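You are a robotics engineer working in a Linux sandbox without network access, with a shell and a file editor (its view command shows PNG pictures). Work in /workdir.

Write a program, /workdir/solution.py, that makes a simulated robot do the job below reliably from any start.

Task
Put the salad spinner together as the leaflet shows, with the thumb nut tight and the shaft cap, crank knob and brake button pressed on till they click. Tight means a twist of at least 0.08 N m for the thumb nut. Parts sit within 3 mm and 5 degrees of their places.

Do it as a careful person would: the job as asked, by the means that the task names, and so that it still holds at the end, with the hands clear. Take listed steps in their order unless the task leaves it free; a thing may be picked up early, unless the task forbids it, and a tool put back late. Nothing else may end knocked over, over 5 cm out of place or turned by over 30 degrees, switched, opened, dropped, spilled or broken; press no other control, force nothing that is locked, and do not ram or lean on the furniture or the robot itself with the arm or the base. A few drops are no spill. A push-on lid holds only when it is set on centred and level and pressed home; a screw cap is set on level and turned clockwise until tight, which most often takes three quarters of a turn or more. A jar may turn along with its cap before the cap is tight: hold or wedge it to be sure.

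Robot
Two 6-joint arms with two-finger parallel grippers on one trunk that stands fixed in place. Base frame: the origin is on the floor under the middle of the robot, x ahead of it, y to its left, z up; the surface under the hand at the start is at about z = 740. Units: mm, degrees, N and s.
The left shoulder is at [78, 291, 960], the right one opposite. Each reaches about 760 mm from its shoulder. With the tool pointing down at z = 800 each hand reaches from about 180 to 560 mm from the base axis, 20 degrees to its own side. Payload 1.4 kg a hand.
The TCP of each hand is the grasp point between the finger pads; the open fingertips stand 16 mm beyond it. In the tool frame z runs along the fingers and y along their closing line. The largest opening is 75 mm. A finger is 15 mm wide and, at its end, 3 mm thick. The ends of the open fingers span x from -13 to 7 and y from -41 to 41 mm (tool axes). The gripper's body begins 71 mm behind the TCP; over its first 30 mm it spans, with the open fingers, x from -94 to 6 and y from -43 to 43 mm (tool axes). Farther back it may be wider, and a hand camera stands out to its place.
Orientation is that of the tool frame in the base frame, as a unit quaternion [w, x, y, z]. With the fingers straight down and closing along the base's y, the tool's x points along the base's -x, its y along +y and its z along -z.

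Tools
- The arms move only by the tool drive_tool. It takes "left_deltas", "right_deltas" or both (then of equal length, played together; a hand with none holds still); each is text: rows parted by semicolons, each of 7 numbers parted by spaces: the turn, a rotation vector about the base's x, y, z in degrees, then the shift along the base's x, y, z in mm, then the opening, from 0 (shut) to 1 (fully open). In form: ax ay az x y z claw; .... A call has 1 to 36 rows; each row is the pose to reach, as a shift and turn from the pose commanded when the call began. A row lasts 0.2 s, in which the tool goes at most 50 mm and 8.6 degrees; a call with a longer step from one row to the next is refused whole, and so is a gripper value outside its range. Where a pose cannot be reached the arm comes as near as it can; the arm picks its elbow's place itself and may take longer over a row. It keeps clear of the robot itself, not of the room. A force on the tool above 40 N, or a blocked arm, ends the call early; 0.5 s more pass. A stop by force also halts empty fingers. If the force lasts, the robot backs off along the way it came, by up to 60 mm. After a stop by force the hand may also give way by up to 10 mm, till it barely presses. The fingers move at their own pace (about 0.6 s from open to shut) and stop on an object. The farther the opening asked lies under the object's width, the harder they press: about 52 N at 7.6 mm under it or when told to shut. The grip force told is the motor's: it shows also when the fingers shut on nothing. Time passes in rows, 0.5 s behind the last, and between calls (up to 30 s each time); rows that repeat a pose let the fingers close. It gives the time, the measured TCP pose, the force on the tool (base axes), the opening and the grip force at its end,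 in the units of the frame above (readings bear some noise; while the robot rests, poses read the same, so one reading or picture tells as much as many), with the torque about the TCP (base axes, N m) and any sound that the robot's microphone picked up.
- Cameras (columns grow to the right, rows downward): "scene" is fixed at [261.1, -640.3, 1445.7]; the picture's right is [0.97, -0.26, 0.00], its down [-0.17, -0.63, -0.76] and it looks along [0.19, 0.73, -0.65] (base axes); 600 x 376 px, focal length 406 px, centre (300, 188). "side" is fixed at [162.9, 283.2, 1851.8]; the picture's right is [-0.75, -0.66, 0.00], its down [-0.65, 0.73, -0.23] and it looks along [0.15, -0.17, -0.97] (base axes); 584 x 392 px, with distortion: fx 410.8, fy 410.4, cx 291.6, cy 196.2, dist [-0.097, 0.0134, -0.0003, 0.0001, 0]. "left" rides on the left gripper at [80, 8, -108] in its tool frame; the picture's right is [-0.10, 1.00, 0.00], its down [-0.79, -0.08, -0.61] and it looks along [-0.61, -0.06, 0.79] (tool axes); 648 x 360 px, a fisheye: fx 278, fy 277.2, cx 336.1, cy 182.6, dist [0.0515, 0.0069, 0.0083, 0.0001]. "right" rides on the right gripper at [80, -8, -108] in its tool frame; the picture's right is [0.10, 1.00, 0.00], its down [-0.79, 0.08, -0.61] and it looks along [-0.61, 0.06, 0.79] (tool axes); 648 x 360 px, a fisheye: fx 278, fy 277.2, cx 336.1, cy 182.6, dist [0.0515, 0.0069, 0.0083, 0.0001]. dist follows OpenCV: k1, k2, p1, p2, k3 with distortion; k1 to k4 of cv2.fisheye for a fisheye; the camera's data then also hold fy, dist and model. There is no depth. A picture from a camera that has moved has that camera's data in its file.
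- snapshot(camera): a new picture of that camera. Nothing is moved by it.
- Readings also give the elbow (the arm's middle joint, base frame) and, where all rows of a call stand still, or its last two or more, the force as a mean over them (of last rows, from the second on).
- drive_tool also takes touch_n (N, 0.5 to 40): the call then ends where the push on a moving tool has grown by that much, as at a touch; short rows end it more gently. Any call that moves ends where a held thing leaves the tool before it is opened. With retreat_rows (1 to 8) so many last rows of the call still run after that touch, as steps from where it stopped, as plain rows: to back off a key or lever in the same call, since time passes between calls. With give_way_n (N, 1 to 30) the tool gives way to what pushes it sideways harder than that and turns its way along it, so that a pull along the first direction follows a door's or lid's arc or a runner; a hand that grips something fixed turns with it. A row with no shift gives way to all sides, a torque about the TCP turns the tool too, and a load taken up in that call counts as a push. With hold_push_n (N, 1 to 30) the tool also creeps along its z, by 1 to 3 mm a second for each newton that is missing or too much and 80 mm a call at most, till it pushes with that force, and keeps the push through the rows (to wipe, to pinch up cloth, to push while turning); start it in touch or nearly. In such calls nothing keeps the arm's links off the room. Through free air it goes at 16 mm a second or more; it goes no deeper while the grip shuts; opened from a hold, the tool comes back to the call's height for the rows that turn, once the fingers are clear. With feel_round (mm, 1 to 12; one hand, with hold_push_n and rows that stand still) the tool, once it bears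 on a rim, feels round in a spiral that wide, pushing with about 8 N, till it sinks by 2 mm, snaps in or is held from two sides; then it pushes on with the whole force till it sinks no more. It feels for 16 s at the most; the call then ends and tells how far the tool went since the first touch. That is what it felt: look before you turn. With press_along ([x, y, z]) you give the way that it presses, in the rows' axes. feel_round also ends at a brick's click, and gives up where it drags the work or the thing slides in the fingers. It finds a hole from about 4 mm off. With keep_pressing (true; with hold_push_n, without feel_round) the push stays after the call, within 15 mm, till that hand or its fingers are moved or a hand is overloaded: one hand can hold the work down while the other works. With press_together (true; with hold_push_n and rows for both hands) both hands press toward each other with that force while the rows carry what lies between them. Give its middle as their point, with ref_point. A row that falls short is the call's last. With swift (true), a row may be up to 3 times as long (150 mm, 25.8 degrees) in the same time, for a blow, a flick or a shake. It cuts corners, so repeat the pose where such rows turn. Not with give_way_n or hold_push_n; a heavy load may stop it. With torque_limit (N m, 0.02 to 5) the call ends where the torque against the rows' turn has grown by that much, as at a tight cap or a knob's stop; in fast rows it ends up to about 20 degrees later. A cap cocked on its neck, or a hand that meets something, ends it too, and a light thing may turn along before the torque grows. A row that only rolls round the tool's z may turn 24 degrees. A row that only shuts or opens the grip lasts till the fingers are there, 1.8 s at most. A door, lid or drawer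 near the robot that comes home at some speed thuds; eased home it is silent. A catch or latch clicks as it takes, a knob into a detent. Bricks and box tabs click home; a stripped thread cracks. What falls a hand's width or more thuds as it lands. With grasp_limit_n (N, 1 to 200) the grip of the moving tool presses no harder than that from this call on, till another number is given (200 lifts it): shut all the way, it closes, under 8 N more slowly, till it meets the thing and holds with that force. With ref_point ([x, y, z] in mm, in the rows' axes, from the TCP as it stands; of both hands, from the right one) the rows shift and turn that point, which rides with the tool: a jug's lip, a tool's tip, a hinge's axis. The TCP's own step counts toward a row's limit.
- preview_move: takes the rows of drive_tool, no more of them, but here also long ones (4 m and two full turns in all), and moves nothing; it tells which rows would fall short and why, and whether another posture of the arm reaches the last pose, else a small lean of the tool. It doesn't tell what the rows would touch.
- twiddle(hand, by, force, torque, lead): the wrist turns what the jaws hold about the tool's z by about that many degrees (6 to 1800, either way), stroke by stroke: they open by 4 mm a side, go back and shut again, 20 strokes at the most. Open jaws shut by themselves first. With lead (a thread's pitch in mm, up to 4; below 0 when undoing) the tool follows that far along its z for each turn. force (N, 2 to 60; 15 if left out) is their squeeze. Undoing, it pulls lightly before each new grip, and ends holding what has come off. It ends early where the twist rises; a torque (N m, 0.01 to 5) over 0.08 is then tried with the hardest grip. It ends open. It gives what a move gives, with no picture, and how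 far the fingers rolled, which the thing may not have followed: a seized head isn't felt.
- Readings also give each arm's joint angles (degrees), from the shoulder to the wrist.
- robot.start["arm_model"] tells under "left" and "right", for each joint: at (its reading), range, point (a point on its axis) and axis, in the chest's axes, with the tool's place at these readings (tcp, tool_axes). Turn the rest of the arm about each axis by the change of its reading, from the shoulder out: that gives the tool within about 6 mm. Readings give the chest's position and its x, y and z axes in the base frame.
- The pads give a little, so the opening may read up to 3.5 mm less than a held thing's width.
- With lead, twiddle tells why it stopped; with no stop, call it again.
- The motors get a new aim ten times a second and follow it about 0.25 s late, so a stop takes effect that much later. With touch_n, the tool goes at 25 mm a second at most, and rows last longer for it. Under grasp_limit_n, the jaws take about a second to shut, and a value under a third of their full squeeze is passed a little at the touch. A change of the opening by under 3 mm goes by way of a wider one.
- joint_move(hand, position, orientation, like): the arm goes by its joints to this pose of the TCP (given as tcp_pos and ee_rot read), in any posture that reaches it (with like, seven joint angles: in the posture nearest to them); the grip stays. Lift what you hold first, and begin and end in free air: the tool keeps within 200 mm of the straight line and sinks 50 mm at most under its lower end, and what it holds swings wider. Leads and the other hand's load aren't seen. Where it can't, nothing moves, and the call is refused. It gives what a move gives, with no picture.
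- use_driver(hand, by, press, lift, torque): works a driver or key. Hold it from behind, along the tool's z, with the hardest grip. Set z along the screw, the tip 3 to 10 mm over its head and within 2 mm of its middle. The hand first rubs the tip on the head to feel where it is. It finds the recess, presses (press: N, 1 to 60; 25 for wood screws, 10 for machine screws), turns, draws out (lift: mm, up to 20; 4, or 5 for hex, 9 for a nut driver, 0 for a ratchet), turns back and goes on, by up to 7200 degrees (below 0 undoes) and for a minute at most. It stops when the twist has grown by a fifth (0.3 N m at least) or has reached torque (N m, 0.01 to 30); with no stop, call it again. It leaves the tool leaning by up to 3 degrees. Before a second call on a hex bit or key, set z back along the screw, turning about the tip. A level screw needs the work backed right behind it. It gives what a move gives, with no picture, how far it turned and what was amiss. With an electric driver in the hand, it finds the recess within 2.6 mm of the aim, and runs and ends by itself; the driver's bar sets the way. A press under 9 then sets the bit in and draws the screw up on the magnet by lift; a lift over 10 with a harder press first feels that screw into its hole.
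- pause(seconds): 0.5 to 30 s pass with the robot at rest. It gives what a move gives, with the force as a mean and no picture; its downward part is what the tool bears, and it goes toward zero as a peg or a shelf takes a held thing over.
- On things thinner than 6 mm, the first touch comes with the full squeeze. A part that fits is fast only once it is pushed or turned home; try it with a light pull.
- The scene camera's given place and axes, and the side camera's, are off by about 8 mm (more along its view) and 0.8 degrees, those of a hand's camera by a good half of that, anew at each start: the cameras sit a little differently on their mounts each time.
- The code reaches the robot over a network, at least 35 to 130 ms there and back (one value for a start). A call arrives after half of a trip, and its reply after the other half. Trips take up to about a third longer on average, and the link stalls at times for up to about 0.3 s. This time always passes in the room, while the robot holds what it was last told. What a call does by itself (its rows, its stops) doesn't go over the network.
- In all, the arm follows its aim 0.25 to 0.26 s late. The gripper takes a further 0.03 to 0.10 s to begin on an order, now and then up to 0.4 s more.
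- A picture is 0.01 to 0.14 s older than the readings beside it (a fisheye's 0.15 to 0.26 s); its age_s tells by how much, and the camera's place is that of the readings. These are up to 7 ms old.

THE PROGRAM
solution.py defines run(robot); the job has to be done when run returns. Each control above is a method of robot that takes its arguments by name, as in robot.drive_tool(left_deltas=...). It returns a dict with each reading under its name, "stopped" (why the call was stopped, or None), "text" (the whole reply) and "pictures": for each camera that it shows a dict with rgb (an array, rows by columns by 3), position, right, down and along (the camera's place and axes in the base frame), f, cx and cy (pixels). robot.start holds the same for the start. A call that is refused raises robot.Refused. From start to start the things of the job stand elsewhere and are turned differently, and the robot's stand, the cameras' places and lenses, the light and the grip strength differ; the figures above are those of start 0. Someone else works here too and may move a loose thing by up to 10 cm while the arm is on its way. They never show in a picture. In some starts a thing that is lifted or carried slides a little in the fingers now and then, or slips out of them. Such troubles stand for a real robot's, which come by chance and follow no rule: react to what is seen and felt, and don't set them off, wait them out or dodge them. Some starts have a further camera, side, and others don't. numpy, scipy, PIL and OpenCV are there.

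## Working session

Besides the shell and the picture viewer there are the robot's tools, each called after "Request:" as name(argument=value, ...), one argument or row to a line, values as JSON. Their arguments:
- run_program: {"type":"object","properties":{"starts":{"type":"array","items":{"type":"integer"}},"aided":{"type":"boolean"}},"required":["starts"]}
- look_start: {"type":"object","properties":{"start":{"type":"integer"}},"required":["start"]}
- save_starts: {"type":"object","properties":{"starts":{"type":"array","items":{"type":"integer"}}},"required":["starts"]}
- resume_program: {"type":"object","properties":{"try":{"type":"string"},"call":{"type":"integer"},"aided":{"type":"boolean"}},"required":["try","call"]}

Start 0 reads:
time: 0.0
left_tcp_pos: [287.3, 169.9, 996.8]
left_ee_rot: [-0.001, -0.001, 1.0, -0.003]
left_contact_force: [-0.1, 0.6, 0.2]
left_torque: [-0.01, 0.09, 0.03]
left_width: 74.9
left_grip_force: 0.1
left_joint angles: [25.4, 6.3, 0.0, 94.2, 79.5, 89.7, 25.5]
left_elbow: [103.0, 282.0, 1221.5]
right_tcp_pos: [310.0, -122.2, 996.2]
right_ee_rot: [-0.001, 0.0, 1.0, 0.002]
right_contact_force: [-0.4, 0.0, 0.2]
right_torque: [0.01, 0.0, 0.01]
right_width: 74.9
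right_grip_force: 0.1
right_joint angles: [31.1, 15.9, 0.0, 82.8, 81.3, 89.8, 31.1]
right_elbow: [141.2, -249.4, 1213.9]
chest position: [0.1, -0.1, 960.0]
chest axes: [[1.0, -0.0004, 0.0], [0.0004, 1.0, 0.0], [0.0, 0.0, 1.0]]
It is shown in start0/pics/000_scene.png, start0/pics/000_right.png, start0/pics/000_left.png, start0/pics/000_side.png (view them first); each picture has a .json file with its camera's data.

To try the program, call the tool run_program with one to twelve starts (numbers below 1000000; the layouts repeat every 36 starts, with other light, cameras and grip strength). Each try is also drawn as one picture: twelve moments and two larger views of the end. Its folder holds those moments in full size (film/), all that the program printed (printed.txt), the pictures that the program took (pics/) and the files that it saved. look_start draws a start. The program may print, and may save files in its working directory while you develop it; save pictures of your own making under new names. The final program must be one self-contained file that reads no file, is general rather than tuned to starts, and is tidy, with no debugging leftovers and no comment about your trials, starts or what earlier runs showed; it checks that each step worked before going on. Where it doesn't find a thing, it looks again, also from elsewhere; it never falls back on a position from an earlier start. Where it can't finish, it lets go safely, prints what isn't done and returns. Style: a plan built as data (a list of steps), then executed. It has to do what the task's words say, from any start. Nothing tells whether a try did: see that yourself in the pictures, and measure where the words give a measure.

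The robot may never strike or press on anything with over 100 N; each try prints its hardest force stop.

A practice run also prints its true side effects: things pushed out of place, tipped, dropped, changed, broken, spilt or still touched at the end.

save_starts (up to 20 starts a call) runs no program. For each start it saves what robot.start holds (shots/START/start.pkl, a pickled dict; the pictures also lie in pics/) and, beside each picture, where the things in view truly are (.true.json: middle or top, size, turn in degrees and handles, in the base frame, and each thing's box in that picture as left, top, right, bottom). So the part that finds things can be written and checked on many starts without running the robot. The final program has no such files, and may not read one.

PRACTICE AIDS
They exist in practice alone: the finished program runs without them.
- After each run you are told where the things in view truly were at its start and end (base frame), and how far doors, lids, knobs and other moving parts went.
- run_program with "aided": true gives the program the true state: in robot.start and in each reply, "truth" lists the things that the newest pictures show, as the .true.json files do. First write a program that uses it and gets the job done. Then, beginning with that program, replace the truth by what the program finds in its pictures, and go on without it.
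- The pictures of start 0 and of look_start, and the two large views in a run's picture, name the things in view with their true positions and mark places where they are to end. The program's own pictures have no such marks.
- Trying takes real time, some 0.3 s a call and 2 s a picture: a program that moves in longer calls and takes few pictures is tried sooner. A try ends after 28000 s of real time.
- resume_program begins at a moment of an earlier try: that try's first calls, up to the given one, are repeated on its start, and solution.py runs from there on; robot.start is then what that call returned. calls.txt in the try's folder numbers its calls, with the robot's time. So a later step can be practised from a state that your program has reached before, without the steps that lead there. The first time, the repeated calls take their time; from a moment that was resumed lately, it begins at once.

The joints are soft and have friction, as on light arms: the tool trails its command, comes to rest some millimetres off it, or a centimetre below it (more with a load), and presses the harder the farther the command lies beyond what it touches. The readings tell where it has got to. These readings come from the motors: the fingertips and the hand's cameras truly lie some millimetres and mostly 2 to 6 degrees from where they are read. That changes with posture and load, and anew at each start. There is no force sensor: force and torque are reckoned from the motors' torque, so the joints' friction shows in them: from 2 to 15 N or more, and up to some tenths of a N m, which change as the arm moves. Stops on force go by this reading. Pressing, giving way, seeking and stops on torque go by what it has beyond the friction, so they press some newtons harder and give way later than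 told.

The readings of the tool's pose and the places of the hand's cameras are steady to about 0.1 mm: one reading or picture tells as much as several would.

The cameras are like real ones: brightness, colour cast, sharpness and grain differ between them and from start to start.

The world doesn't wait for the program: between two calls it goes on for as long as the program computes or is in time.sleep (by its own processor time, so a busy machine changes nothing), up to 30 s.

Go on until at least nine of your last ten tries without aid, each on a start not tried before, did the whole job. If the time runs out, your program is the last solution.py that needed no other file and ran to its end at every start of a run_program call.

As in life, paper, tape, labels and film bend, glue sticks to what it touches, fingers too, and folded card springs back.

```bash
cd /workdir; ls -laR . | head -50; cat start0/pics/*.json; nproc; free -g; python3 -V; pip list 2>/dev/null
```

```text
.:
total 16
drwxr-xr-x  4 agent agent 4096 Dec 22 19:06 .
drwxr-xr-x 22 root  root  4096 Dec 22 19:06 ..
drwxr-xr-x  2 agent agent 4096 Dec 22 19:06 pics
drwxr-xr-x  3 agent agent 4096 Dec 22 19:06 start0

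./pics:
total 8
drwxr-xr-x 2 agent agent 4096 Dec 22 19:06 .
drwxr-xr-x 4 agent agent 4096 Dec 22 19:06 ..

./start0:
total 12
drwxr-xr-x 3 agent agent 4096 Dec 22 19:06 .
drwxr-xr-x 4 agent agent 4096 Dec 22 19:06 ..
drwxr-xr-x 2 agent agent 4096 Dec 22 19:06 pics

./start0/pics:
total 1300
drwxr-xr-x 2 agent agent   4096 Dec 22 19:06 .
drwxr-xr-x 3 agent agent   4096 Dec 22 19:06 ..
-rw-r--r-- 1 agent agent    273 Jan  1  1970 000_left.json
-rw-r--r-- 1 agent agent 312434 Jan  1  1970 000_left.png
-rw-r--r-- 1 agent agent    271 Jan  1  1970 000_right.json
-rw-r--r-- 1 agent agent 321920 Jan  1  1970 000_right.png
-rw-r--r-- 1 agent agent    196 Jan  1  1970 000_scene.json
-rw-r--r-- 1 agent agent 323523 Jan  1  1970 000_scene.png
-rw-r--r-- 1 agent agent    273 Jan  1  1970 000_side.json
-rw-r--r-- 1 agent agent 343931 Jan  1  1970 000_side.png
{"position": [207.2, 178.4, 1105.2], "right": [0.0959, 0.9954, -0.0048], "down": [0.7878, -0.0729, 0.6117], "along": [0.6085, -0.0625, -0.7911], "f": 278.0, "cx": 336.1, "cy": 182.6, "fy": 277.2, "dist": [0.0515, 0.0069, 0.0083, 0.0001], "model": "fisheye", "age_s": 0.242}{"position": [230.6, -131.3, 1102.9], "right": [-0.0975, 0.9953, 0.0049], "down": [0.7875, 0.0741, 0.6119], "along": [0.6086, 0.0635, -0.791], "f": 278.0, "cx": 336.1, "cy": 182.6, "fy": 277.2, "dist": [0.0515, 0.0069, 0.0083, 0.0001], "model": "fisheye", "age_s": 0.174}{"position": [261.1, -640.3, 1445.7], "right": [0.9665, -0.2568, 0.0], "down": [-0.1682, -0.633, -0.7557], "along": [0.1941, 0.7303, -0.6549], "f": 405.6, "cx": 300.0, "cy": 188.0, "age_s": 0.039}{"position": [162.9, 283.2, 1851.8], "right": [-0.7486, -0.663, 0.0], "down": [-0.646, 0.7294, -0.2251], "along": [0.1492, -0.1685, -0.9743], "f": 410.8, "cx": 291.6, "cy": 196.2, "fy": 410.4, "dist":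 [-0.097, 0.0134, -0.0003, 0.0001, 0], "model": "radial", "age_s": 0.037}2
               total        used        free      shared  buff/cache   available
Mem:               3           0           3           0           0           3
Swap:              0           0           0
Python 3.13.15
```

View /workdir/start0/pics/000_scene.png

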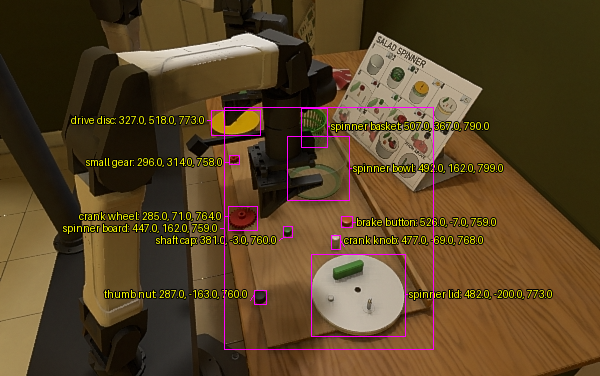

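View /workdir/start0/pics/000_right.png

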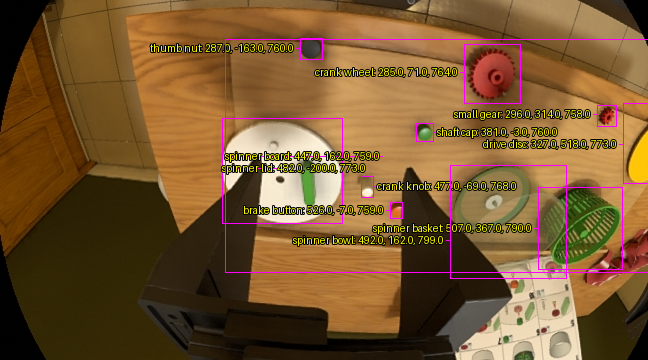

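View /workdir/start0/pics/000_left.png

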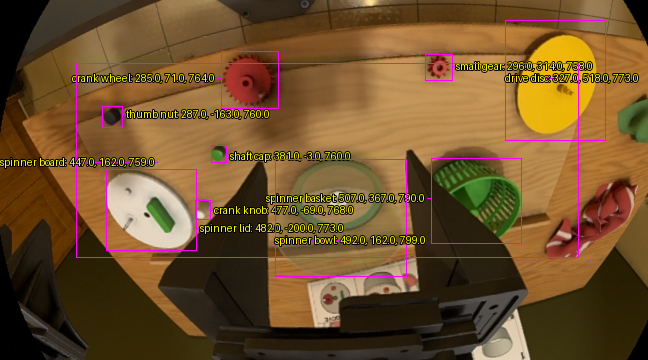

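View /workdir/start0/pics/000_side.png

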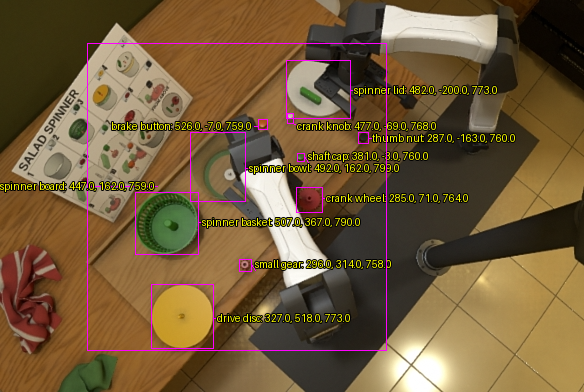

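Request:
save_starts(
  starts=[0,1,2,3,4,5,6,7,8,9,10,11,12,13,14,15,16,17,18,19],
)

```text
shots/0: start.pkl, pics/000_scene.true.json, pics/000_right.true.json, pics/000_left.true.json, pics/000_side.true.json
shots/1: start.pkl, pics/000_scene.true.json, pics/000_right.true.json, pics/000_left.true.json, pics/000_side.true.json
shots/2: start.pkl, pics/000_scene.true.json, pics/000_right.true.json, pics/000_left.true.json, pics/000_side.true.json
shots/3: start.pkl, pics/000_scene.true.json, pics/000_right.true.json, pics/000_left.true.json, pics/000_side.true.json
shots/4: start.pkl, pics/000_scene.true.json, pics/000_right.true.json, pics/000_left.true.json, pics/000_side.true.json
shots/5: start.pkl, pics/000_scene.true.json, pics/000_right.true.json, pics/000_left.true.json, pics/000_side.true.json
shots/6: start.pkl, pics/000_scene.true.json, pics/000_right.true.json, pics/000_left.true.json, pics/000_side.true.json
shots/7: start.pkl, pics/000_scene.true.json, pics/000_right.true.json, pics/000_left.true.json, pics/000_side.true.json
shots/8: start.pkl, pics/000_scene.true.json, pics/000_right.true.json, pics/000_left.true.json, pics/000_side.true.json
shots/9: start.pkl, pics/000_scene.true.json, pics/000_right.true.json, pics/000_left.true.json, pics/000_side.true.json
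shots/10: start.pkl, pics/000_scene.true.json, pics/000_right.true.json, pics/000_left.true.json, pics/000_side.true.json
shots/11: start.pkl, pics/000_scene.true.json, pics/000_right.true.json, pics/000_left.true.json, pics/000_side.true.json
shots/12: start.pkl, pics/000_scene.true.json, pics/000_right.true.json, pics/000_left.true.json, pics/000_side.true.json
shots/13: start.pkl, pics/000_scene.true.json, pics/000_right.true.json, pics/000_left.true.json, pics/000_side.true.json
shots/14: start.pkl, pics/000_scene.true.json, pics/000_right.true.json, pics/000_left.true.json, pics/000_side.true.json
shots/15: start.pkl, pics/000_scene.true.json, pics/000_right.true.json, pics/000_left.true.json, pics/000_side.true.json
shots/16: start.pkl, pics/000_scene.true.json, pics/000_right.true.json, pics/000_left.true.json, pics/000_side.true.json
shots/17: start.pkl, pics/000_scene.true.json, pics/000_right.true.json, pics/000_left.true.json, pics/000_side.true.json
shots/18: start.pkl, pics/000_scene.true.json, pics/000_right.true.json, pics/000_left.true.json, pics/000_side.true.json
shots/19: start.pkl, pics/000_scene.true.json, pics/000_right.true.json, pics/000_left.true.json, pics/000_side.true.json
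```

Request:
look_start(
  start=1,
)

```text
time: 0.0
left_tcp_pos: [257.8, 90.2, 996.0]
left_ee_rot: [-0.001, 0.002, 1.0, 0.003]
left_contact_force: [0.0, -0.2, 0.0]
left_torque: [0.0, 0.01, -0.01]
left_width: 75.1
left_grip_force: 0.0
left_joint angles: [41.0, 10.8, 0.0, 89.1, 80.4, 90.2, 40.9]
left_elbow: [113.6, 252.2, 1218.2]
right_tcp_pos: [293.0, -159.6, 996.4]
right_ee_rot: [0.0, -0.001, 1.0, -0.001]
right_contact_force: [0.0, 0.3, 0.1]
right_torque: [-0.03, 0.01, -0.01]
right_width: 75.0
right_grip_force: 0.1
right_joint angles: [27.0, 8.6, 0.0, 91.7, 79.9, 90.1, 26.9]
right_elbow: [116.3, -272.9, 1220.3]
chest position: [0.1, 0.3, 960.0]
chest axes: [[1.0, -0.0004, 0.0], [0.0004, 1.0, 0.0], [0.0, 0.0, 1.0]]
pictures: runs/002_start1/pics/000_scene.png, runs/002_start1/pics/000_right.png, runs/002_start1/pics/000_left.png, runs/002_start1/pics/000_side.png
```

```bash
cd /workdir; ls; ls runs shots shots/0 shots/0/pics; cat shots/0/pics/000_scene.true.json; python3 -c "
import pickle
d=pickle.load(open('shots/0/start.pkl','rb'))
for k,v in d.items():
    if k!='pictures': print(k, v)
for k,v in d['pictures'].items():
    print(k,{a:(b if a!='rgb' else b.shape) for a,b in v.items()})
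"; python3 -c "
import numpy, scipy, PIL, cv2; print(numpy.__version__, scipy.__version__, PIL.__version__, cv2.__version__)"; which gcc g++ cc; python3 -c "import torch"; python3 -c "import matplotlib"; python3 -c "import sklearn"
```

```text
pics
runs
shots
start0
runs:
002_start1

shots:
0
1
10
11
12
13
14
15
16
17
18
19
2
3
4
5
6
7
8
9

shots/0:
pics
start.pkl

shots/0/pics:
000_left.json
000_left.png
000_left.true.json
000_right.json
000_right.png
000_right.true.json
000_scene.json
000_scene.png
000_scene.true.json
000_side.json
000_side.png
000_side.true.json
{"time_s": 0.0, "things": [{"name": "spinner basket", "centre": [507.0, 367.0, 790.0], "size": [159.0, 159.0, 76.0], "yaw": -90.0, "tilt": 0, "foot_top_z": [752.0, 828.0], "box": [301, 108, 327, 148]}, {"name": "drive disc", "centre": [327.0, 518.0, 773.0], "size": [158.0, 158.0, 42.0], "yaw": -177.0, "tilt": 0, "foot_top_z": [752.0, 794.0], "box": [211, 110, 260, 135]}, {"name": "spinner lid", "centre": [482.0, -200.0, 773.0], "size": [188.0, 188.0, 43.0], "yaw": -83.0, "tilt": 0, "foot_top_z": [752.0, 795.0], "box": [311, 254, 405, 336]}, {"name": "small gear", "centre": [296.0, 314.0, 758.0], "size": [29.0, 28.0, 12.0], "yaw": 37.0, "tilt": 0, "foot_top_z": [752.0, 764.0], "box": [229, 155, 239, 164]}, {"name": "crank wheel", "centre": [285.0, 71.0, 764.0], "size": [69.0, 69.0, 24.0], "yaw": 42.0, "tilt": 0, "foot_top_z": [752.0, 776.0], "box": [228, 206, 257, 230]}, {"name": "shaft cap", "centre": [381.0, -3.0, 760.0], "size": [20.0, 20.0, 16.0], "yaw": 55.0, "tilt": 0, "foot_top_z": [752.0, 768.0], "box": [283, 226, 292, 237]}, {"name": "thumb nut", "centre": [287.0, -163.0, 760.0], "size": [24.0, 24.0, 16.0], "yaw": 10.0, "tilt": 0, "foot_top_z": [752.0, 768.0], "box": [254, 290, 266, 304]}, {"name": "crank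 knob", "centre": [477.0, -69.0, 768.0], "size": [18.0, 18.0, 32.0], "yaw": 129.0, "tilt": 0, "foot_top_z": [752.0, 784.0], "box": [331, 235, 340, 249]}, {"name": "brake button", "centre": [526.0, -7.0, 759.0], "size": [26.0, 26.0, 14.0], "yaw": -41.0, "tilt": 0, "foot_top_z": [752.0, 766.0], "box": [341, 216, 352, 227]}, {"name": "spinner bowl", "centre": [492.0, 162.0, 799.0], "size": [177.0, 177.0, 95.0], "yaw": -90.0, "tilt": 0, "foot_top_z": [752.0, 847.0], "box": [287, 135, 349, 200]}, {"name": "spinner board", "centre": [447.0, 162.0, 759.0], "size": [860.0, 330.0, 38.0], "yaw": -90.0, "tilt": 0, "foot_top_z": [740.0, 778.0], "box": [224, 107, 433, 349]}]}stopped None
text time: 0.0
left_tcp_pos: [287.3, 169.9, 996.8]
left_ee_rot: [-0.001, -0.001, 1.0, -0.003]
left_contact_force: [-0.1, 0.6, 0.2]
left_torque: [-0.01, 0.09, 0.03]
left_width: 74.9
left_grip_force: 0.1
left_joint angles: [25.4, 6.3, 0.0, 94.2, 79.5, 89.7, 25.5]
left_elbow: [103.0, 282.0, 1221.5]
right_tcp_pos: [310.0, -122.2, 996.2]
right_ee_rot: [-0.001, 0.0, 1.0, 0.002]
right_contact_force: [-0.4, 0.0, 0.2]
right_torque: [0.01, 0.0, 0.01]
right_width: 74.9
right_grip_force: 0.1
right_joint angles: [31.1, 15.9, 0.0, 82.8, 81.3, 89.8, 31.1]
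right_elbow: [141.2, -249.4, 1213.9]
chest position: [0.1, -0.1, 960.0]
chest axes: [[1.0, -0.0004, 0.0], [0.0004, 1.0, 0.0], [0.0, 0.0, 1.0]]
time 0.0
left_tcp_pos [287.3, 169.9, 996.8]
left_ee_rot [-0.001, -0.001, 1.0, -0.003]
left_contact_force [-0.1, 0.6, 0.2]
left_torque [-0.01, 0.09, 0.03]
left_width 74.9
left_grip_force 0.1
left_joint angles [25.4, 6.3, 0.0, 94.2, 79.5, 89.7, 25.5]
left_elbow [103.0, 282.0, 1221.5]
right_tcp_pos [310.0, -122.2, 996.2]
right_ee_rot [-0.001, 0.0, 1.0, 0.002]
right_contact_force [-0.4, 0.0, 0.2]
right_torque [0.01, 0.0, 0.01]
right_width 74.9
right_grip_force 0.1
right_joint angles [31.1, 15.9, 0.0, 82.8, 81.3, 89.8, 31.1]
right_elbow [141.2, -249.4, 1213.9]
chest position [0.1, -0.1, 960.0]
chest axes [[1.0, -0.0004, 0.0], [0.0004, 1.0, 0.0], [0.0, 0.0, 1.0]]
arm_model {'left': {'at': [25.41, 6.25, 0.0, 94.17, 79.52, 89.68, 25.51], 'range': [[-148.0, 173.0], [-88.0, 118.0], [0.0, 0.0], [2.0, 175.0], [-88.0, 88.0], [2.0, 178.0], [-118.0, 118.0]], 'point': [[60.0, 300.0, -40.9], [78.1, 291.4, 0.0], [78.1, 291.4, 0.0], [104.0, 279.1, 262.4], [331.5, 171.0, 277.1], [367.2, 154.1, 203.2], [331.5, 170.8, 167.8]], 'axis': [[0.0, 0.0, -1.0], [0.4291, 0.9033, 0.0], [0.0, 0.0, 0.0], [0.4291, 0.9033, 0.0], [0.4291, 0.9033, 0.0], [0.9033, -0.4291, 0.001], [0.0015, 0.0055, 1.0]], 'slides': [False, False, False, False, False, False, False], 'tcp': [287.3, 170.0, 36.9], 'tool_axes': [[-1.0, -0.0018, 0.0015], [-0.0018, 1.0, -0.0055], [-0.0015, -0.0055, -1.0]]}, 'right': {'at': [31.06, 15.88, 0.0, 82.77, 81.3, 89.78, 31.06], 'range': [[-148.0, 173.0], [-88.0, 118.0], [0.0, 0.0], [2.0, 175.0], [-88.0, 88.0], [2.0, 178.0], [-118.0, 118.0]], 'point': [[60.0, -300.0, -40.9], [77.1, -289.7, 0.0], [77.1, -289.7, 0.0], [139.0, -252.4, 253.9], [354.2, -122.8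, 276.4], [388.1, -102.4, 202.5], [354.2, -122.6, 167.1]], 'axis': [[0.0, 0.0, 1.0], [-0.516, 0.8566, 0.0], [0.0, 0.0, 0.0], [-0.516, 0.8566, 0.0], [-0.516, 0.8566, 0.0], [-0.8566, -0.516, -0.0009], [-0.0012, 0.0038, -1.0]], 'slides': [False, False, False, False, False, False, False], 'tcp': [310.1, -122.1, 36.2], 'tool_axes': [[-1.0, -0.0001, 0.0012], [-0.0001, 1.0, 0.0038], [-0.0012, 0.0038, -1.0]]}}
scene {'position': array([ 261.1, -640.3, 1445.7]), 'right': array([ 0.9665, -0.2568,  0.    ]), 'down': array([-0.1682, -0.633 , -0.7557]), 'along': array([ 0.1941,  0.7303, -0.6549]), 'f': 405.6, 'cx': 300.0, 'cy': 188.0, 'age_s': 0.039, 'rgb': (376, 600, 3)}
right {'position': array([ 230.6, -131.3, 1102.9]), 'right': array([-0.0975,  0.9953,  0.0049]), 'down': array([0.7875, 0.0741, 0.6119]), 'along': array([ 0.6086,  0.0635, -0.791 ]), 'f': 278.0, 'cx': 336.1, 'cy': 182.6, 'fy': 277.2, 'dist': array([0.0515, 0.0069, 0.0083, 0.0001]), 'model': 'fisheye', 'age_s': 0.174, 'rgb': (360, 648, 3)}
left {'position': array([ 207.2,  178.4, 1105.2]), 'right': array([ 0.0959,  0.9954, -0.0048]), 'down': array([ 0.7878, -0.0729,  0.6117]), 'along': array([ 0.6085, -0.0625, -0.7911]), 'f': 278.0, 'cx': 336.1, 'cy': 182.6, 'fy': 277.2, 'dist': array([0.0515, 0.0069, 0.0083, 0.0001]), 'model': 'fisheye', 'age_s': 0.242, 'rgb': (360, 648, 3)}
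side {'position': array([ 162.9,  283.2, 1851.8]), 'right': array([-0.7486, -0.663 ,  0.    ]), 'down': array([-0.646 ,  0.7294, -0.2251]), 'along': array([ 0.1492, -0.1685, -0.9743]), 'f': 410.8, 'cx': 291.6, 'cy': 196.2, 'fy': 410.4, 'dist': array([-0.097 ,  0.0134, -0.0003,  0.0001,  0.    ]), 'model': 'radial', 'age_s': 0.037, 'rgb': (392, 584, 3)}
2.3.5 1.16.1 12.3.0 4.12.0which: no gcc in (/usr/local/sbin:/usr/local/bin:/usr/sbin:/usr/bin:/sbin:/bin)
which: no g++ in (/usr/local/sbin:/usr/local/bin:/usr/sbin:/usr/bin:/sbin:/bin)
which: no cc in (/usr/local/sbin:/usr/local/bin:/usr/sbin:/usr/bin:/sbin:/bin)
Traceback (most recent call last):
  File "<string>", line 1, in <module>
    import torch
ModuleNotFoundError: No module named 'torch'
Traceback (most recent call last):
  File "<string>", line 1, in <module>
    import matplotlib
ModuleNotFoundError: No module named 'matplotlib'
Traceback (most recent call last):
  File "<string>", line 1, in <module>
    import sklearn
ModuleNotFoundError: No module named 'sklearn'
```

Request:
save_starts(
  starts=[20,21,22,23,24,25,26,27,28,29,30,31,32,33,34,35],
)

```text
shots/20: start.pkl, pics/000_scene.true.json, pics/000_right.true.json, pics/000_left.true.json, pics/000_side.true.json
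shots/21: start.pkl, pics/000_scene.true.json, pics/000_right.true.json, pics/000_left.true.json, pics/000_side.true.json
shots/22: start.pkl, pics/000_scene.true.json, pics/000_right.true.json, pics/000_left.true.json, pics/000_side.true.json
shots/23: start.pkl, pics/000_scene.true.json, pics/000_right.true.json, pics/000_left.true.json, pics/000_side.true.json
shots/24: start.pkl, pics/000_scene.true.json, pics/000_right.true.json, pics/000_left.true.json, pics/000_side.true.json
shots/25: start.pkl, pics/000_scene.true.json, pics/000_right.true.json, pics/000_left.true.json, pics/000_side.true.json
shots/26: start.pkl, pics/000_scene.true.json, pics/000_right.true.json, pics/000_left.true.json, pics/000_side.true.json
shots/27: start.pkl, pics/000_scene.true.json, pics/000_right.true.json, pics/000_left.true.json, pics/000_side.true.json
shots/28: start.pkl, pics/000_scene.true.json, pics/000_right.true.json, pics/000_left.true.json, pics/000_side.true.json
shots/29: start.pkl, pics/000_scene.true.json, pics/000_right.true.json, pics/000_left.true.json, pics/000_side.true.json
shots/30: start.pkl, pics/000_scene.true.json, pics/000_right.true.json, pics/000_left.true.json, pics/000_side.true.json
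shots/31: start.pkl, pics/000_scene.true.json, pics/000_right.true.json, pics/000_left.true.json, pics/000_side.true.json
shots/32: start.pkl, pics/000_scene.true.json, pics/000_right.true.json, pics/000_left.true.json, pics/000_side.true.json
shots/33: start.pkl, pics/000_scene.true.json, pics/000_right.true.json, pics/000_left.true.json, pics/000_side.true.json
shots/34: start.pkl, pics/000_scene.true.json, pics/000_right.true.json, pics/000_left.true.json, pics/000_side.true.json
shots/35: start.pkl, pics/000_scene.true.json, pics/000_right.true.json, pics/000_left.true.json, pics/000_side.true.json
```

```bash
cd /workdir; mkdir -p tmp; cat > tools.py <<'E'
import pickle, json, numpy as np, cv2
from PIL import Image
def load(s):
    return pickle.load(open(f'/workdir/shots/{s}/start.pkl','rb'))
def truth(s):
    t={}
    import glob
    for f in glob.glob(f'/workdir/shots/{s}/pics/*.true.json'):
        for th in json.load(open(f))['things']:
            t[th['name']]=th
    return t
def up(im,k):
    return cv2.resize(im,None,fx=k,fy=k,interpolation=cv2.INTER_CUBIC)
def save(im,p='/workdir/tmp/v.png'):
    Image.fromarray(np.ascontiguousarray(im).astype(np.uint8)).save(p)
def grid(ims,cols):
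    h=max(i.shape[0] for i in ims); w=max(i.shape[1] for i in ims)
    rows=(len(ims)+cols-1)//cols
    g=np.zeros((rows*h,cols*w,3),np.uint8)
    for k,i in enumerate(ims):
        g[k//cols*h:k//cols*h+i.shape[0],k%cols*w:k%cols*w+i.shape[1]]=i
    return g
E
python3 -c "
from tools import *
d=load(0)
a=up(d['pictures']['scene']['rgb'][20:200,325:495],5)
b=up(d['pictures']['side']['rgb'][15:230,0:200],4.2)
save(grid([a,b],2))
"
```

```text
(no output)
```

View /workdir/tmp/v.png

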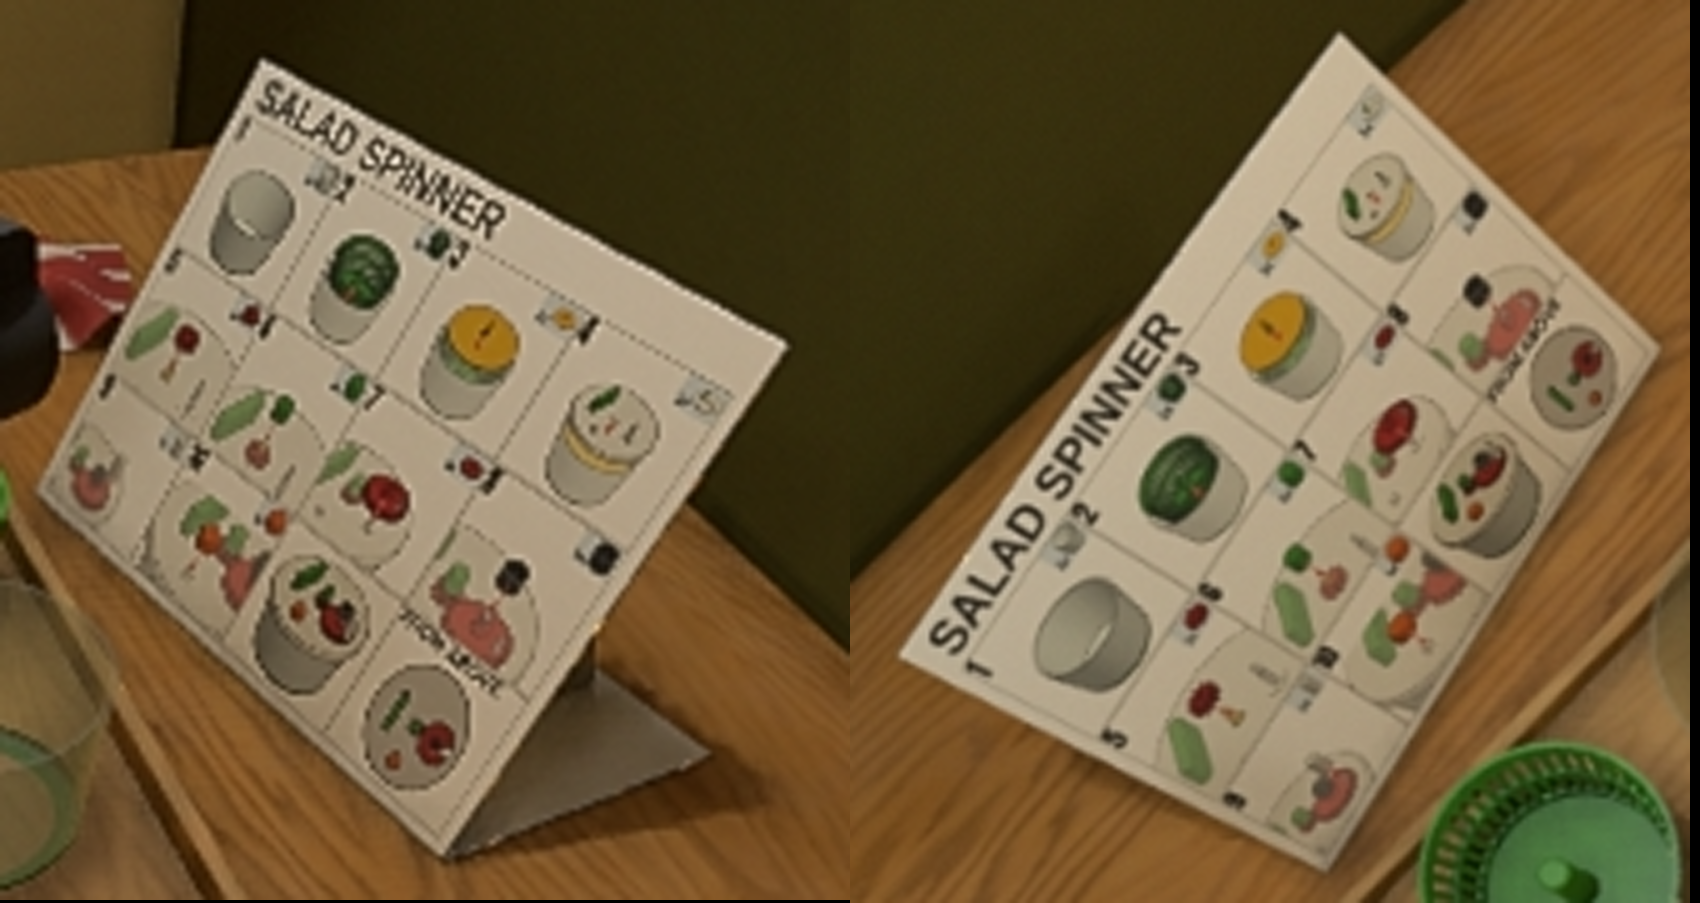

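```bash
cd /workdir; python3 -c "
from tools import *
names=['spinner board','spinner bowl','spinner basket','drive disc','spinner lid','small gear','shaft cap','crank wheel','thumb nut','crank knob','brake button']
for s in range(36):
    t=truth(s)
    print(s,' '.join('%s(%d,%d,%d)'%(n.split()[-1][:4],*t[n]['centre'][:2],t[n]['yaw']) if n in t else n+'?' for n in names), [k for k in t if k not in names])
for n in names:
    print(n,{(tuple(truth(s)[n]['size']),tuple(truth(s)[n]['foot_top_z'])) for s in range(36) if n in truth(s)})
for s in range(36):
    d=load(s); print(s,d['left_tcp_pos'],d['right_tcp_pos'],d['chest position'],[(k,np.round(v['position']).tolist(),v['f'],v['rgb'].shape[:2]) for k,v in d['pictures'].items() if k in('scene','side')], d['pictures']['left']['f'])
save(grid([load(s)['pictures']['scene']['rgb'] for s in range(12)],3))
save(grid([load(s)['pictures']['side']['rgb'] for s in range(12)],3),'tmp/v2.png')
"
```

```text
0 boar(447,162,-90) bowl(492,162,-90) bask(507,367,-90) disc(327,518,-177) lid(482,-200,-83) gear(296,314,37) cap(381,-3,55) whee(285,71,42) nut(287,-163,10) knob(477,-69,129) butt(526,-7,-41) []
1 boar(497,112,-90) bowl(542,112,-90) bask(565,388,97) disc(374,546,-173) lid(410,-338,44) gear(333,258,-18) cap(539,-77,126) whee(392,30,-84) nut(467,-155,-2) knob(409,-111,-178) butt(578,-21,-52) []
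2 boar(447,12,-90) bowl(492,12,-90) bask(507,217,-90) disc(427,424,-18) lid(487,-223,-90) gear(392,199,113) cap(253,235,-28) whee(293,-106,69) nut(258,-294,88) knob(419,-349,73) butt(266,-17,-17) ['green napkin']
3 boar(447,12,-90) bowl(492,12,-90) bask(507,217,-90) disc(427,424,-33) lid(487,-223,-90) gear(269,115,100) cap(347,275,-62) whee(278,-255,160) nut(344,-50,-24) knob(292,-183,-104) butt(306,-130,36) ['green napkin']
4 boar(447,12,-90) bowl(492,12,-90) bask(507,217,-90) disc(445,397,0) lid(407,-422,-176) gear(275,228,-122) cap(398,237,107) whee(292,-40,114) nut(296,-209,81) knob(349,-147,-4) butt(391,156,140) ['green napkin']
5 boar(397,162,-90) bowl(442,162,-90) bask(457,367,-90) disc(301,591,77) lid(443,-172,-109) gear(260,308,95) cap(418,30,-114) whee(246,88,70) nut(244,-202,167) knob(298,-294,155) butt(336,293,-54) []
6 spinner board? spinner bowl? bask(657,217,-90) disc(475,319,81) lid(653,-332,-76) gear(511,58,-14) cap(552,173,18) whee(458,-140,85) nut(493,-50,-51) knob(492,-212,-153) butt(463,64,158) ['green napkin']
7 boar(447,12,-90) bowl(492,12,-90) bask(507,217,-90) disc(373,415,70) lid(488,-326,27) gear(398,151,102) cap(342,164,-11) whee(374,-138,-105) nut(260,-207,75) knob(307,-439,70) butt(368,2,-80) ['green napkin']
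8 boar(447,62,-90) bowl(492,62,-90) bask(507,267,-90) disc(369,404,-90) lid(487,-173,-90) gear(292,42,82) cap(484,415,-169) whee(275,-154,5) nut(360,-111,-16) knob(366,-175,54) butt(259,-82,-89) ['green napkin']
9 boar(447,12,-90) bowl(492,12,-90) bask(507,217,-90) disc(438,406,1) lid(478,-278,92) gear(348,-17,123) cap(270,79,-159) whee(274,-140,97) nut(292,-228,-132) knob(365,-133,87) butt(381,208,-114) ['green napkin']
10 boar(497,62,-90) bowl(542,62,-90) bask(557,267,-90) disc(451,470,-159) lid(537,-173,-90) gear(341,153,133) cap(483,-52,-88) whee(389,-7,-143) nut(485,-338,30) knob(366,-388,57) butt(322,77,-73) []
11 boar(497,112,-90) bowl(542,112,-90) bask(557,317,-90) disc(418,519,33) lid(548,-198,-69) gear(443,267,75) cap(314,239,-90) whee(368,68,20) nut(385,-101,-20) knob(357,-287,-90) butt(386,162,-90) ['green napkin']
12 boar(397,112,-90) bowl(442,112,-90) bask(457,317,-90) disc(278,539,-85) lid(437,-123,-90) gear(320,223,-146) cap(250,229,-132) whee(273,41,-10) nut(212,-278,145) knob(322,-305,-121) butt(293,288,109) []
13 boar(397,12,-90) bowl(442,12,-90) bask(457,217,-90) disc(319,354,-90) lid(426,-288,92) gear(226,77,114) cap(280,80,28) whee(260,-111,-23) nut(275,-447,-62) knob(235,-222,41) butt(288,-264,167) []
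14 boar(497,62,-90) bowl(542,62,-90) bask(557,267,-90) disc(435,486,-54) lid(549,-143,-3) gear(410,218,-123) cap(421,288,152) whee(364,-251,57) nut(394,-4,-147) knob(305,-118,51) butt(345,79,170) []
15 spinner board? spinner bowl? bask(557,317,-90) disc(488,523,-176) lid(554,-216,-156) gear(366,528,117) cap(452,390,4) whee(374,43,2) nut(393,-125,37) knob(404,-168,106) butt(350,108,-169) ['green napkin']
16 boar(447,112,-90) bowl(492,112,-90) bask(507,317,-90) disc(410,526,-123) lid(470,-228,-131) gear(305,86,-125) cap(271,255,-50) whee(335,-23,-90) nut(258,-183,141) knob(273,34,-36) butt(352,338,95) []
17 boar(497,62,-90) bowl(542,62,-90) bask(557,267,-90) disc(484,478,67) lid(529,-274,108) gear(312,103,99) cap(420,110,126) whee(339,-70,98) nut(483,-113,-50) knob(374,-331,102) butt(400,12,-94) []
18 boar(497,162,-90) bowl(542,162,-90) bask(557,367,-90) disc(437,578,83) lid(537,-73,-90) gear(434,321,-80) cap(334,296,35) whee(364,-122,6) nut(479,-220,78) knob(371,38,-10) butt(342,405,54) []
19 boar(447,-38,-90) bowl(492,-38,-90) bask(507,167,-90) disc(382,373,-5) lid(506,-319,17) gear(315,69,-28) cap(296,119,57) whee(323,-406,115) nut(323,-193,-19) knob(299,-488,-33) butt(263,171,87) []
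20 boar(497,12,-90) bowl(542,12,-90) bask(557,217,-90) disc(419,354,-90) lid(537,-223,-90) gear(386,-48,36) cap(315,247,-117) whee(411,-442,81) nut(298,-414,144) knob(348,-180,-43) butt(373,236,-137) []
21 spinner board? spinner bowl? bask(607,317,-90) disc(469,454,-90) lid(572,-98,5) gear(399,296,105) cap(465,255,88) whee(376,-192,122) nut(537,-265,-70) knob(451,-314,72) butt(416,165,-90) []
22 boar(397,162,-90) bowl(442,162,-90) bask(457,367,-90) disc(287,585,-41) lid(437,-73,-90) gear(224,433,-105) cap(242,267,176) whee(295,125,-16) nut(271,-47,-18) knob(389,-202,113) butt(215,183,68) []
23 boar(447,12,-90) bowl(492,12,-90) bask(507,217,-90) disc(355,436,-92) lid(487,-223,-90) gear(483,339,65) cap(332,202,-127) whee(275,-67,92) nut(292,49,77) knob(385,-412,57) butt(288,226,84) []
24 boar(447,112,-90) bowl(492,112,-90) bask(525,326,18) disc(409,547,165) lid(487,-123,-90) gear(256,-30,-41) cap(383,280,-161) whee(292,-234,-8) nut(361,-230,-89) knob(311,47,18) butt(306,267,-45) []
25 boar(447,12,-90) bowl(492,12,-90) bask(507,217,-90) disc(332,432,-151) lid(487,-223,-90) gear(274,182,-19) cap(258,225,97) whee(326,-439,141) nut(283,-243,45) knob(346,-271,84) butt(352,239,-7) []
26 spinner board? spinner bowl? bask(657,317,-90) disc(519,454,-90) lid(637,-123,-90) gear(453,270,-18) cap(413,172,86) whee(483,-225,67) nut(511,-347,-113) knob(406,-251,118) butt(418,-137,-74) []
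27 boar(497,62,-90) bowl(542,62,-90) bask(557,267,-90) disc(421,499,126) lid(466,-177,-97) gear(326,161,-99) cap(426,340,-103) whee(356,-3,-32) nut(386,-390,60) knob(602,-212,35) butt(370,224,37) []
28 boar(547,12,-90) bowl(592,12,-90) bask(607,217,-90) disc(426,421,-163) lid(589,-339,-10) gear(439,77,83) cap(357,-127,-55) whee(518,-124,-91) nut(365,-190,79) knob(421,-388,100) butt(343,64,64) ['green napkin']
29 boar(447,62,-90) bowl(492,62,-90) bask(507,267,-90) disc(328,480,-152) lid(487,-173,-90) gear(312,306,98) cap(255,-88,4) whee(277,-21,18) nut(339,-120,57) knob(350,-351,-64) butt(369,22,28) []
30 boar(397,-38,-90) bowl(442,-38,-90) bask(457,167,-90) disc(319,374,-5) lid(437,-273,-90) gear(249,134,-171) cap(218,-136,-176) whee(264,36,-75) nut(356,-458,41) knob(245,-265,-134) butt(296,-261,-13) []
31 boar(497,12,-90) bowl(542,12,-90) bask(557,217,-90) disc(440,412,-98) lid(508,-380,1) gear(411,204,-104) cap(375,-83,53) whee(580,-211,-46) nut(313,-410,-91) knob(370,-227,88) butt(610,-125,-48) []
32 spinner board? spinner bowl? bask(657,267,-90) disc(471,437,177) lid(655,-208,-52) gear(504,20,26) cap(523,184,119) whee(446,-133,135) nut(521,-378,179) knob(447,-354,172) butt(422,51,56) []
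33 boar(447,12,-90) bowl(492,12,-90) bask(507,217,-90) disc(381,450,-177) lid(487,-223,-90) gear(273,272,61) cap(401,223,173) whee(344,-258,-179) nut(260,-409,-103) knob(283,-302,95) butt(262,91,-93) []
34 boar(497,162,-90) bowl(542,162,-90) bask(572,354,1) disc(439,582,-22) lid(519,-132,-1) gear(308,238,108) cap(427,240,-36) whee(547,15,174) nut(311,-261,-175) knob(481,34,-94) butt(318,87,76) []
35 boar(497,112,-90) bowl(542,112,-90) bask(557,317,-90) disc(419,454,-90) lid(537,-123,-90) gear(369,254,-8) cap(403,191,158) whee(356,44,71) nut(363,-152,-81) knob(496,-285,-59) butt(334,309,-24) []
spinner board {((860.0, 330.0, 38.0), (740.0, 778.0))}
spinner bowl {((177.0, 177.0, 95.0), (752.0, 847.0))}
spinner basket {((159.0, 159.0, 76.0), (752.0, 828.0))}
drive disc {((158.0, 158.0, 42.0), (735.0, 806.0)), ((158.0, 158.0, 42.0), (752.0, 794.0)), ((158.0, 158.0, 42.0), (738.0, 806.0)), ((158.0, 158.0, 42.0), (739.0, 801.0)), ((158.0, 158.0, 42.0), (739.0, 803.0)), ((158.0, 158.0, 42.0), (736.0, 802.0)), ((158.0, 158.0, 42.0), (733.0, 810.0)), ((158.0, 158.0, 42.0), (735.0, 809.0)), ((158.0, 158.0, 42.0), (736.0, 803.0)), ((158.0, 158.0, 42.0), (738.0, 802.0))}
spinner lid {((188.0, 188.0, 43.0), (752.0, 795.0)), ((188.0, 188.0, 43.0), (739.0, 807.0)), ((188.0, 188.0, 43.0), (736.0, 804.0))}
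small gear {((29.0, 28.0, 12.0), (734.0, 773.0)), ((29.0, 28.0, 12.0), (740.0, 752.0)), ((29.0, 28.0, 12.0), (737.0, 771.0)), ((29.0, 28.0, 12.0), (735.0, 770.0)), ((29.0, 28.0, 12.0), (737.0, 769.0)), ((29.0, 28.0, 12.0), (737.0, 773.0)), ((29.0, 28.0, 12.0), (752.0, 764.0)), ((29.0, 28.0, 12.0), (736.0, 770.0)), ((29.0, 28.0, 12.0), (735.0, 773.0))}
shaft cap {((20.0, 20.0, 16.0), (752.0, 768.0)), ((20.0, 20.0, 16.0), (740.0, 756.0)), ((20.0, 20.0, 16.0), (737.0, 763.0))}
crank wheel {((69.0, 69.0, 24.0), (736.0, 790.0)), ((69.0, 69.0, 24.0), (739.0, 779.0)), ((69.0, 69.0, 24.0), (738.0, 786.0)), ((69.0, 69.0, 24.0), (752.0, 776.0)), ((69.0, 69.0, 24.0), (739.0, 786.0)), ((69.0, 69.0, 24.0), (737.0, 789.0)), ((69.0, 69.0, 24.0), (735.0, 790.0)), ((69.0, 69.0, 24.0), (737.0, 782.0))}
thumb nut {((24.0, 24.0, 16.0), (737.0, 767.0)), ((24.0, 24.0, 16.0), (736.0, 769.0)), ((24.0, 24.0, 16.0), (752.0, 768.0)), ((24.0, 24.0, 16.0), (740.0, 756.0))}
crank knob {((18.0, 18.0, 32.0), (740.0, 772.0)), ((18.0, 18.0, 32.0), (752.0, 784.0))}
brake button {((26.0, 26.0, 14.0), (737.0, 770.0)), ((26.0, 26.0, 14.0), (752.0, 766.0)), ((26.0, 26.0, 14.0), (738.0, 769.0)), ((26.0, 26.0, 14.0), (740.0, 754.0))}
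0 [287.3, 169.9, 996.8] [310.0, -122.2, 996.2] [0.1, -0.1, 960.0] [('scene', [261.0, -640.0, 1446.0], 405.6, (376, 600)), ('side', [163.0, 283.0, 1852.0], 410.8, (392, 584))] 278.0
1 [257.8, 90.2, 996.0] [293.0, -159.6, 996.4] [0.1, 0.3, 960.0] [('scene', [884.0, -668.0, 1542.0], 516.5, (376, 600)), ('side', [243.0, 206.0, 1958.0], 398.8, (392, 584))] 278.0
2 [287.5, 425.9, 1018.0] [324.3, -224.8, 996.1] [0.0, 0.0, 960.0] [('scene', [842.0, -471.0, 1625.0], 461.3, (376, 600)), ('side', [66.0, 169.0, 1882.0], 473.0, (392, 584))] 278.0
3 [286.8, 426.3, 994.9] [316.1, -235.5, 996.2] [-0.1, 0.0, 959.9] [('scene', [770.0, 712.0, 1558.0], 361.8, (376, 600)), ('side', [217.0, 58.0, 1884.0], 369.4, (392, 584))] 278.0
4 [278.6, 437.3, 995.1] [301.4, -142.3, 996.1] [0.1, 0.1, 959.9] [('scene', [648.0, 620.0, 1636.0], 334.3, (376, 600)), ('side', [119.0, -125.0, 1888.0], 402.9, (392, 584))] 278.0
5 [278.2, 185.2, 1029.9] [269.4, -44.6, 995.8] [-0.1, 0.0, 960.0] [('scene', [79.0, 911.0, 1540.0], 401.8, (376, 600)), ('side', [690.0, 111.0, 1839.0], 415.2, (392, 584))] 278.0
6 [270.8, 447.2, 994.2] [250.6, -476.2, 995.6] [0.0, -0.0, 960.2] [('scene', [321.0, -764.0, 1545.0], 436.7, (376, 600)), ('side', [362.0, -268.0, 1883.0], 409.2, (392, 584))] 278.0
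7 [287.1, 424.7, 997.0] [317.4, -237.1, 996.5] [-0.0, -0.1, 960.0] [('scene', [740.0, 1012.0, 1722.0], 516.5, (376, 600)), ('side', [255.0, 247.0, 1870.0], 389.8, (392, 584))] 278.0
8 [273.1, 445.5, 994.5] [305.0, -133.5, 996.0] [0.0, 0.1, 959.9] [('scene', [884.0, 676.0, 1386.0], 463.4, (376, 600)), ('side', [147.0, 136.0, 1802.0], 413.8, (392, 584))] 278.0
9 [274.5, 443.6, 995.8] [289.4, -165.6, 996.4] [0.0, -0.0, 960.0] [('scene', [346.0, 620.0, 1667.0], 353.1, (376, 600)), ('side', [239.0, 19.0, 1851.0], 378.3, (392, 584))] 278.0
10 [253.9, 98.4, 1021.8] [313.3, -116.0, 996.4] [0.0, -0.1, 960.1] [('scene', [378.0, 1138.0, 1735.0], 507.4, (376, 600)), ('side', [797.0, 88.0, 1857.0], 457.6, (392, 584))] 278.0
11 [238.4, 487.7, 995.4] [257.9, -91.1, 996.0] [0.1, 0.0, 959.8] [('scene', [353.0, 945.0, 1454.0], 388.4, (376, 600)), ('side', [-40.0, 354.0, 2130.0], 476.5, (392, 584))] 278.0
12 [328.4, 215.9, 996.6] [269.1, -46.3, 996.5] [0.1, -0.2, 960.2] [('scene', [884.0, 113.0, 1707.0], 477.1, (376, 600)), ('side', [212.0, 375.0, 1872.0], 307.5, (392, 584))] 278.0
13 [273.9, -1.3, 997.3] [304.0, -345.8, 996.5] [-0.0, -0.0, 960.1] [('scene', [748.0, 581.0, 1598.0], 446.0, (376, 600)), ('side', [-36.0, 32.0, 1851.0], 428.5, (392, 584))] 278.0
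14 [312.8, 118.2, 996.6] [295.3, -154.2, 996.0] [-0.1, -0.2, 959.9] [('scene', [144.0, 942.0, 1912.0], 516.5, (376, 600)), ('side', [695.0, 269.0, 1825.0], 396.3, (392, 584))] 278.0
15 [247.9, 480.4, 1020.1] [274.6, -444.2, 993.8] [-0.0, 0.1, 960.1] [('scene', [601.0, 937.0, 1451.0], 377.9, (376, 600)), ('side', [356.0, -646.0, 1628.0], 476.5, (392, 584))] 278.0
16 [287.0, 171.7, 996.8] [312.9, -114.8, 995.8] [0.1, -0.0, 960.1] [('scene', [241.0, 816.0, 1629.0], 367.3, (376, 600)), ('side', [164.0, 390.0, 2225.0], 473.8, (392, 584))] 278.0
17 [300.9, 144.5, 996.3] [299.6, -146.1, 996.4] [-0.0, -0.0, 960.0] [('scene', [254.0, 920.0, 1438.0], 410.8, (376, 600)), ('side', [467.0, -56.0, 1905.0], 379.2, (392, 584))] 278.0
18 [313.5, 238.3, 1025.9] [270.0, -35.5, 995.8] [-0.0, 0.1, 959.9] [('scene', [-61.0, 846.0, 1413.0], 445.0, (376, 600)), ('side', [579.0, 363.0, 2205.0], 413.9, (392, 584))] 278.0
19 [268.1, 45.6, 995.8] [301.8, -252.9, 996.3] [-0.2, 0.1, 960.0] [('scene', [796.0, -557.0, 1633.0], 468.5, (376, 600)), ('side', [176.0, 235.0, 1840.0], 385.6, (392, 584))] 278.0
20 [262.1, 74.6, 996.8] [305.1, -252.1, 996.6] [-0.1, 0.0, 959.9] [('scene', [439.0, 803.0, 1384.0], 396.4, (376, 600)), ('side', [502.0, -215.0, 2214.0], 476.5, (392, 584))] 278.0
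21 [260.3, 465.8, 994.9] [262.4, -458.6, 992.9] [-0.1, -0.0, 960.1] [('scene', [347.0, 648.0, 1695.0], 369.9, (376, 600)), ('side', [36.0, -75.0, 2194.0], 464.7, (392, 584))] 278.0
22 [313.8, 237.9, 995.4] [271.9, -8.9, 996.9] [0.0, -0.1, 960.0] [('scene', [97.0, 822.0, 1607.0], 410.2, (376, 600)), ('side', [274.0, 168.0, 2208.0], 455.0, (392, 584))] 278.0
23 [298.5, 149.9, 996.4] [264.8, -63.8, 996.4] [-0.0, 0.1, 960.0] [('scene', [940.0, 56.0, 1675.0], 485.2, (376, 600)), ('side', [190.0, 17.0, 1879.0], 422.9, (392, 584))] 278.0
24 [300.7, 147.1, 996.5] [263.4, -72.0, 996.1] [-0.1, 0.2, 960.0] [('scene', [875.0, -333.0, 1688.0], 493.2, (376, 600)), ('side', [-100.0, -929.0, 2236.0], 476.5, (392, 584))] 278.0
25 [261.7, 74.9, 996.6] [316.0, -236.0, 996.5] [0.1, -0.0, 960.1] [('scene', [4.0, 1144.0, 1585.0], 516.5, (376, 600)), ('side', [233.0, 152.0, 1912.0], 352.4, (392, 584))] 278.0
26 [279.6, 438.3, 994.3] [287.3, -170.6, 996.4] [0.0, -0.1, 959.9] [('scene', [-532.0, -767.0, 1894.0], 516.5, (376, 600)), ('side', [345.0, 147.0, 1843.0], 463.6, (392, 584))] 278.0
27 [312.6, 114.4, 996.4] [249.1, -110.6, 1030.5] [-0.1, 0.0, 959.9] [('scene', [959.0, -592.0, 1422.0], 485.4, (376, 600)), ('side', [315.0, 158.0, 1918.0], 394.3, (392, 584))] 278.0
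28 [278.6, 436.0, 993.4] [288.5, -168.1, 996.4] [-0.1, -0.1, 960.0] [('scene', [910.0, -494.0, 1579.0], 471.9, (376, 600)), ('side', [-41.0, -30.0, 2143.0], 476.5, (392, 584))] 278.0
29 [299.2, 148.4, 996.1] [308.6, -126.2, 996.5] [0.1, 0.1, 960.0] [('scene', [743.0, -283.0, 1705.0], 516.5, (376, 600)), ('side', [98.0, 752.0, 1585.0], 386.5, (392, 584))] 278.0
30 [271.9, -3.6, 997.3] [284.8, -274.1, 996.4] [-0.1, 0.2, 960.0] [('scene', [823.0, -743.0, 1476.0], 508.6, (376, 600)), ('side', [166.0, -434.0, 2213.0], 421.3, (392, 584))] 278.0
31 [272.4, 8.9, 997.4] [285.8, -273.6, 995.8] [0.1, -0.1, 959.9] [('scene', [810.0, -474.0, 1768.0], 495.6, (376, 600)), ('side', [141.0, 194.0, 1914.0], 476.5, (392, 584))] 278.0
32 [275.4, 440.9, 995.1] [291.8, -161.9, 1021.6] [0.2, 0.1, 959.9] [('scene', [957.0, 617.0, 1540.0], 429.8, (376, 600)), ('side', [183.0, 71.0, 2178.0], 476.5, (392, 584))] 278.0
33 [269.8, 41.8, 997.0] [324.8, -221.0, 996.3] [0.2, -0.2, 959.9] [('scene', [155.0, 836.0, 1528.0], 426.0, (376, 600)), ('side', [36.0, 237.0, 2237.0], 476.5, (392, 584))] 278.0
34 [299.1, 146.8, 1026.6] [264.8, -69.5, 996.1] [-0.2, 0.0, 960.0] [('scene', [22.0, 1062.0, 1878.0], 516.5, (376, 600)), ('side', [627.0, 76.0, 1888.0], 428.7, (392, 584))] 278.0
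35 [313.0, 241.1, 996.5] [289.3, -422.8, 994.8] [0.1, -0.1, 960.0] [('scene', [872.0, -616.0, 1443.0], 474.1, (376, 600)), ('side', [121.0, -110.0, 1830.0], 424.6, (392, 584))] 278.0
```

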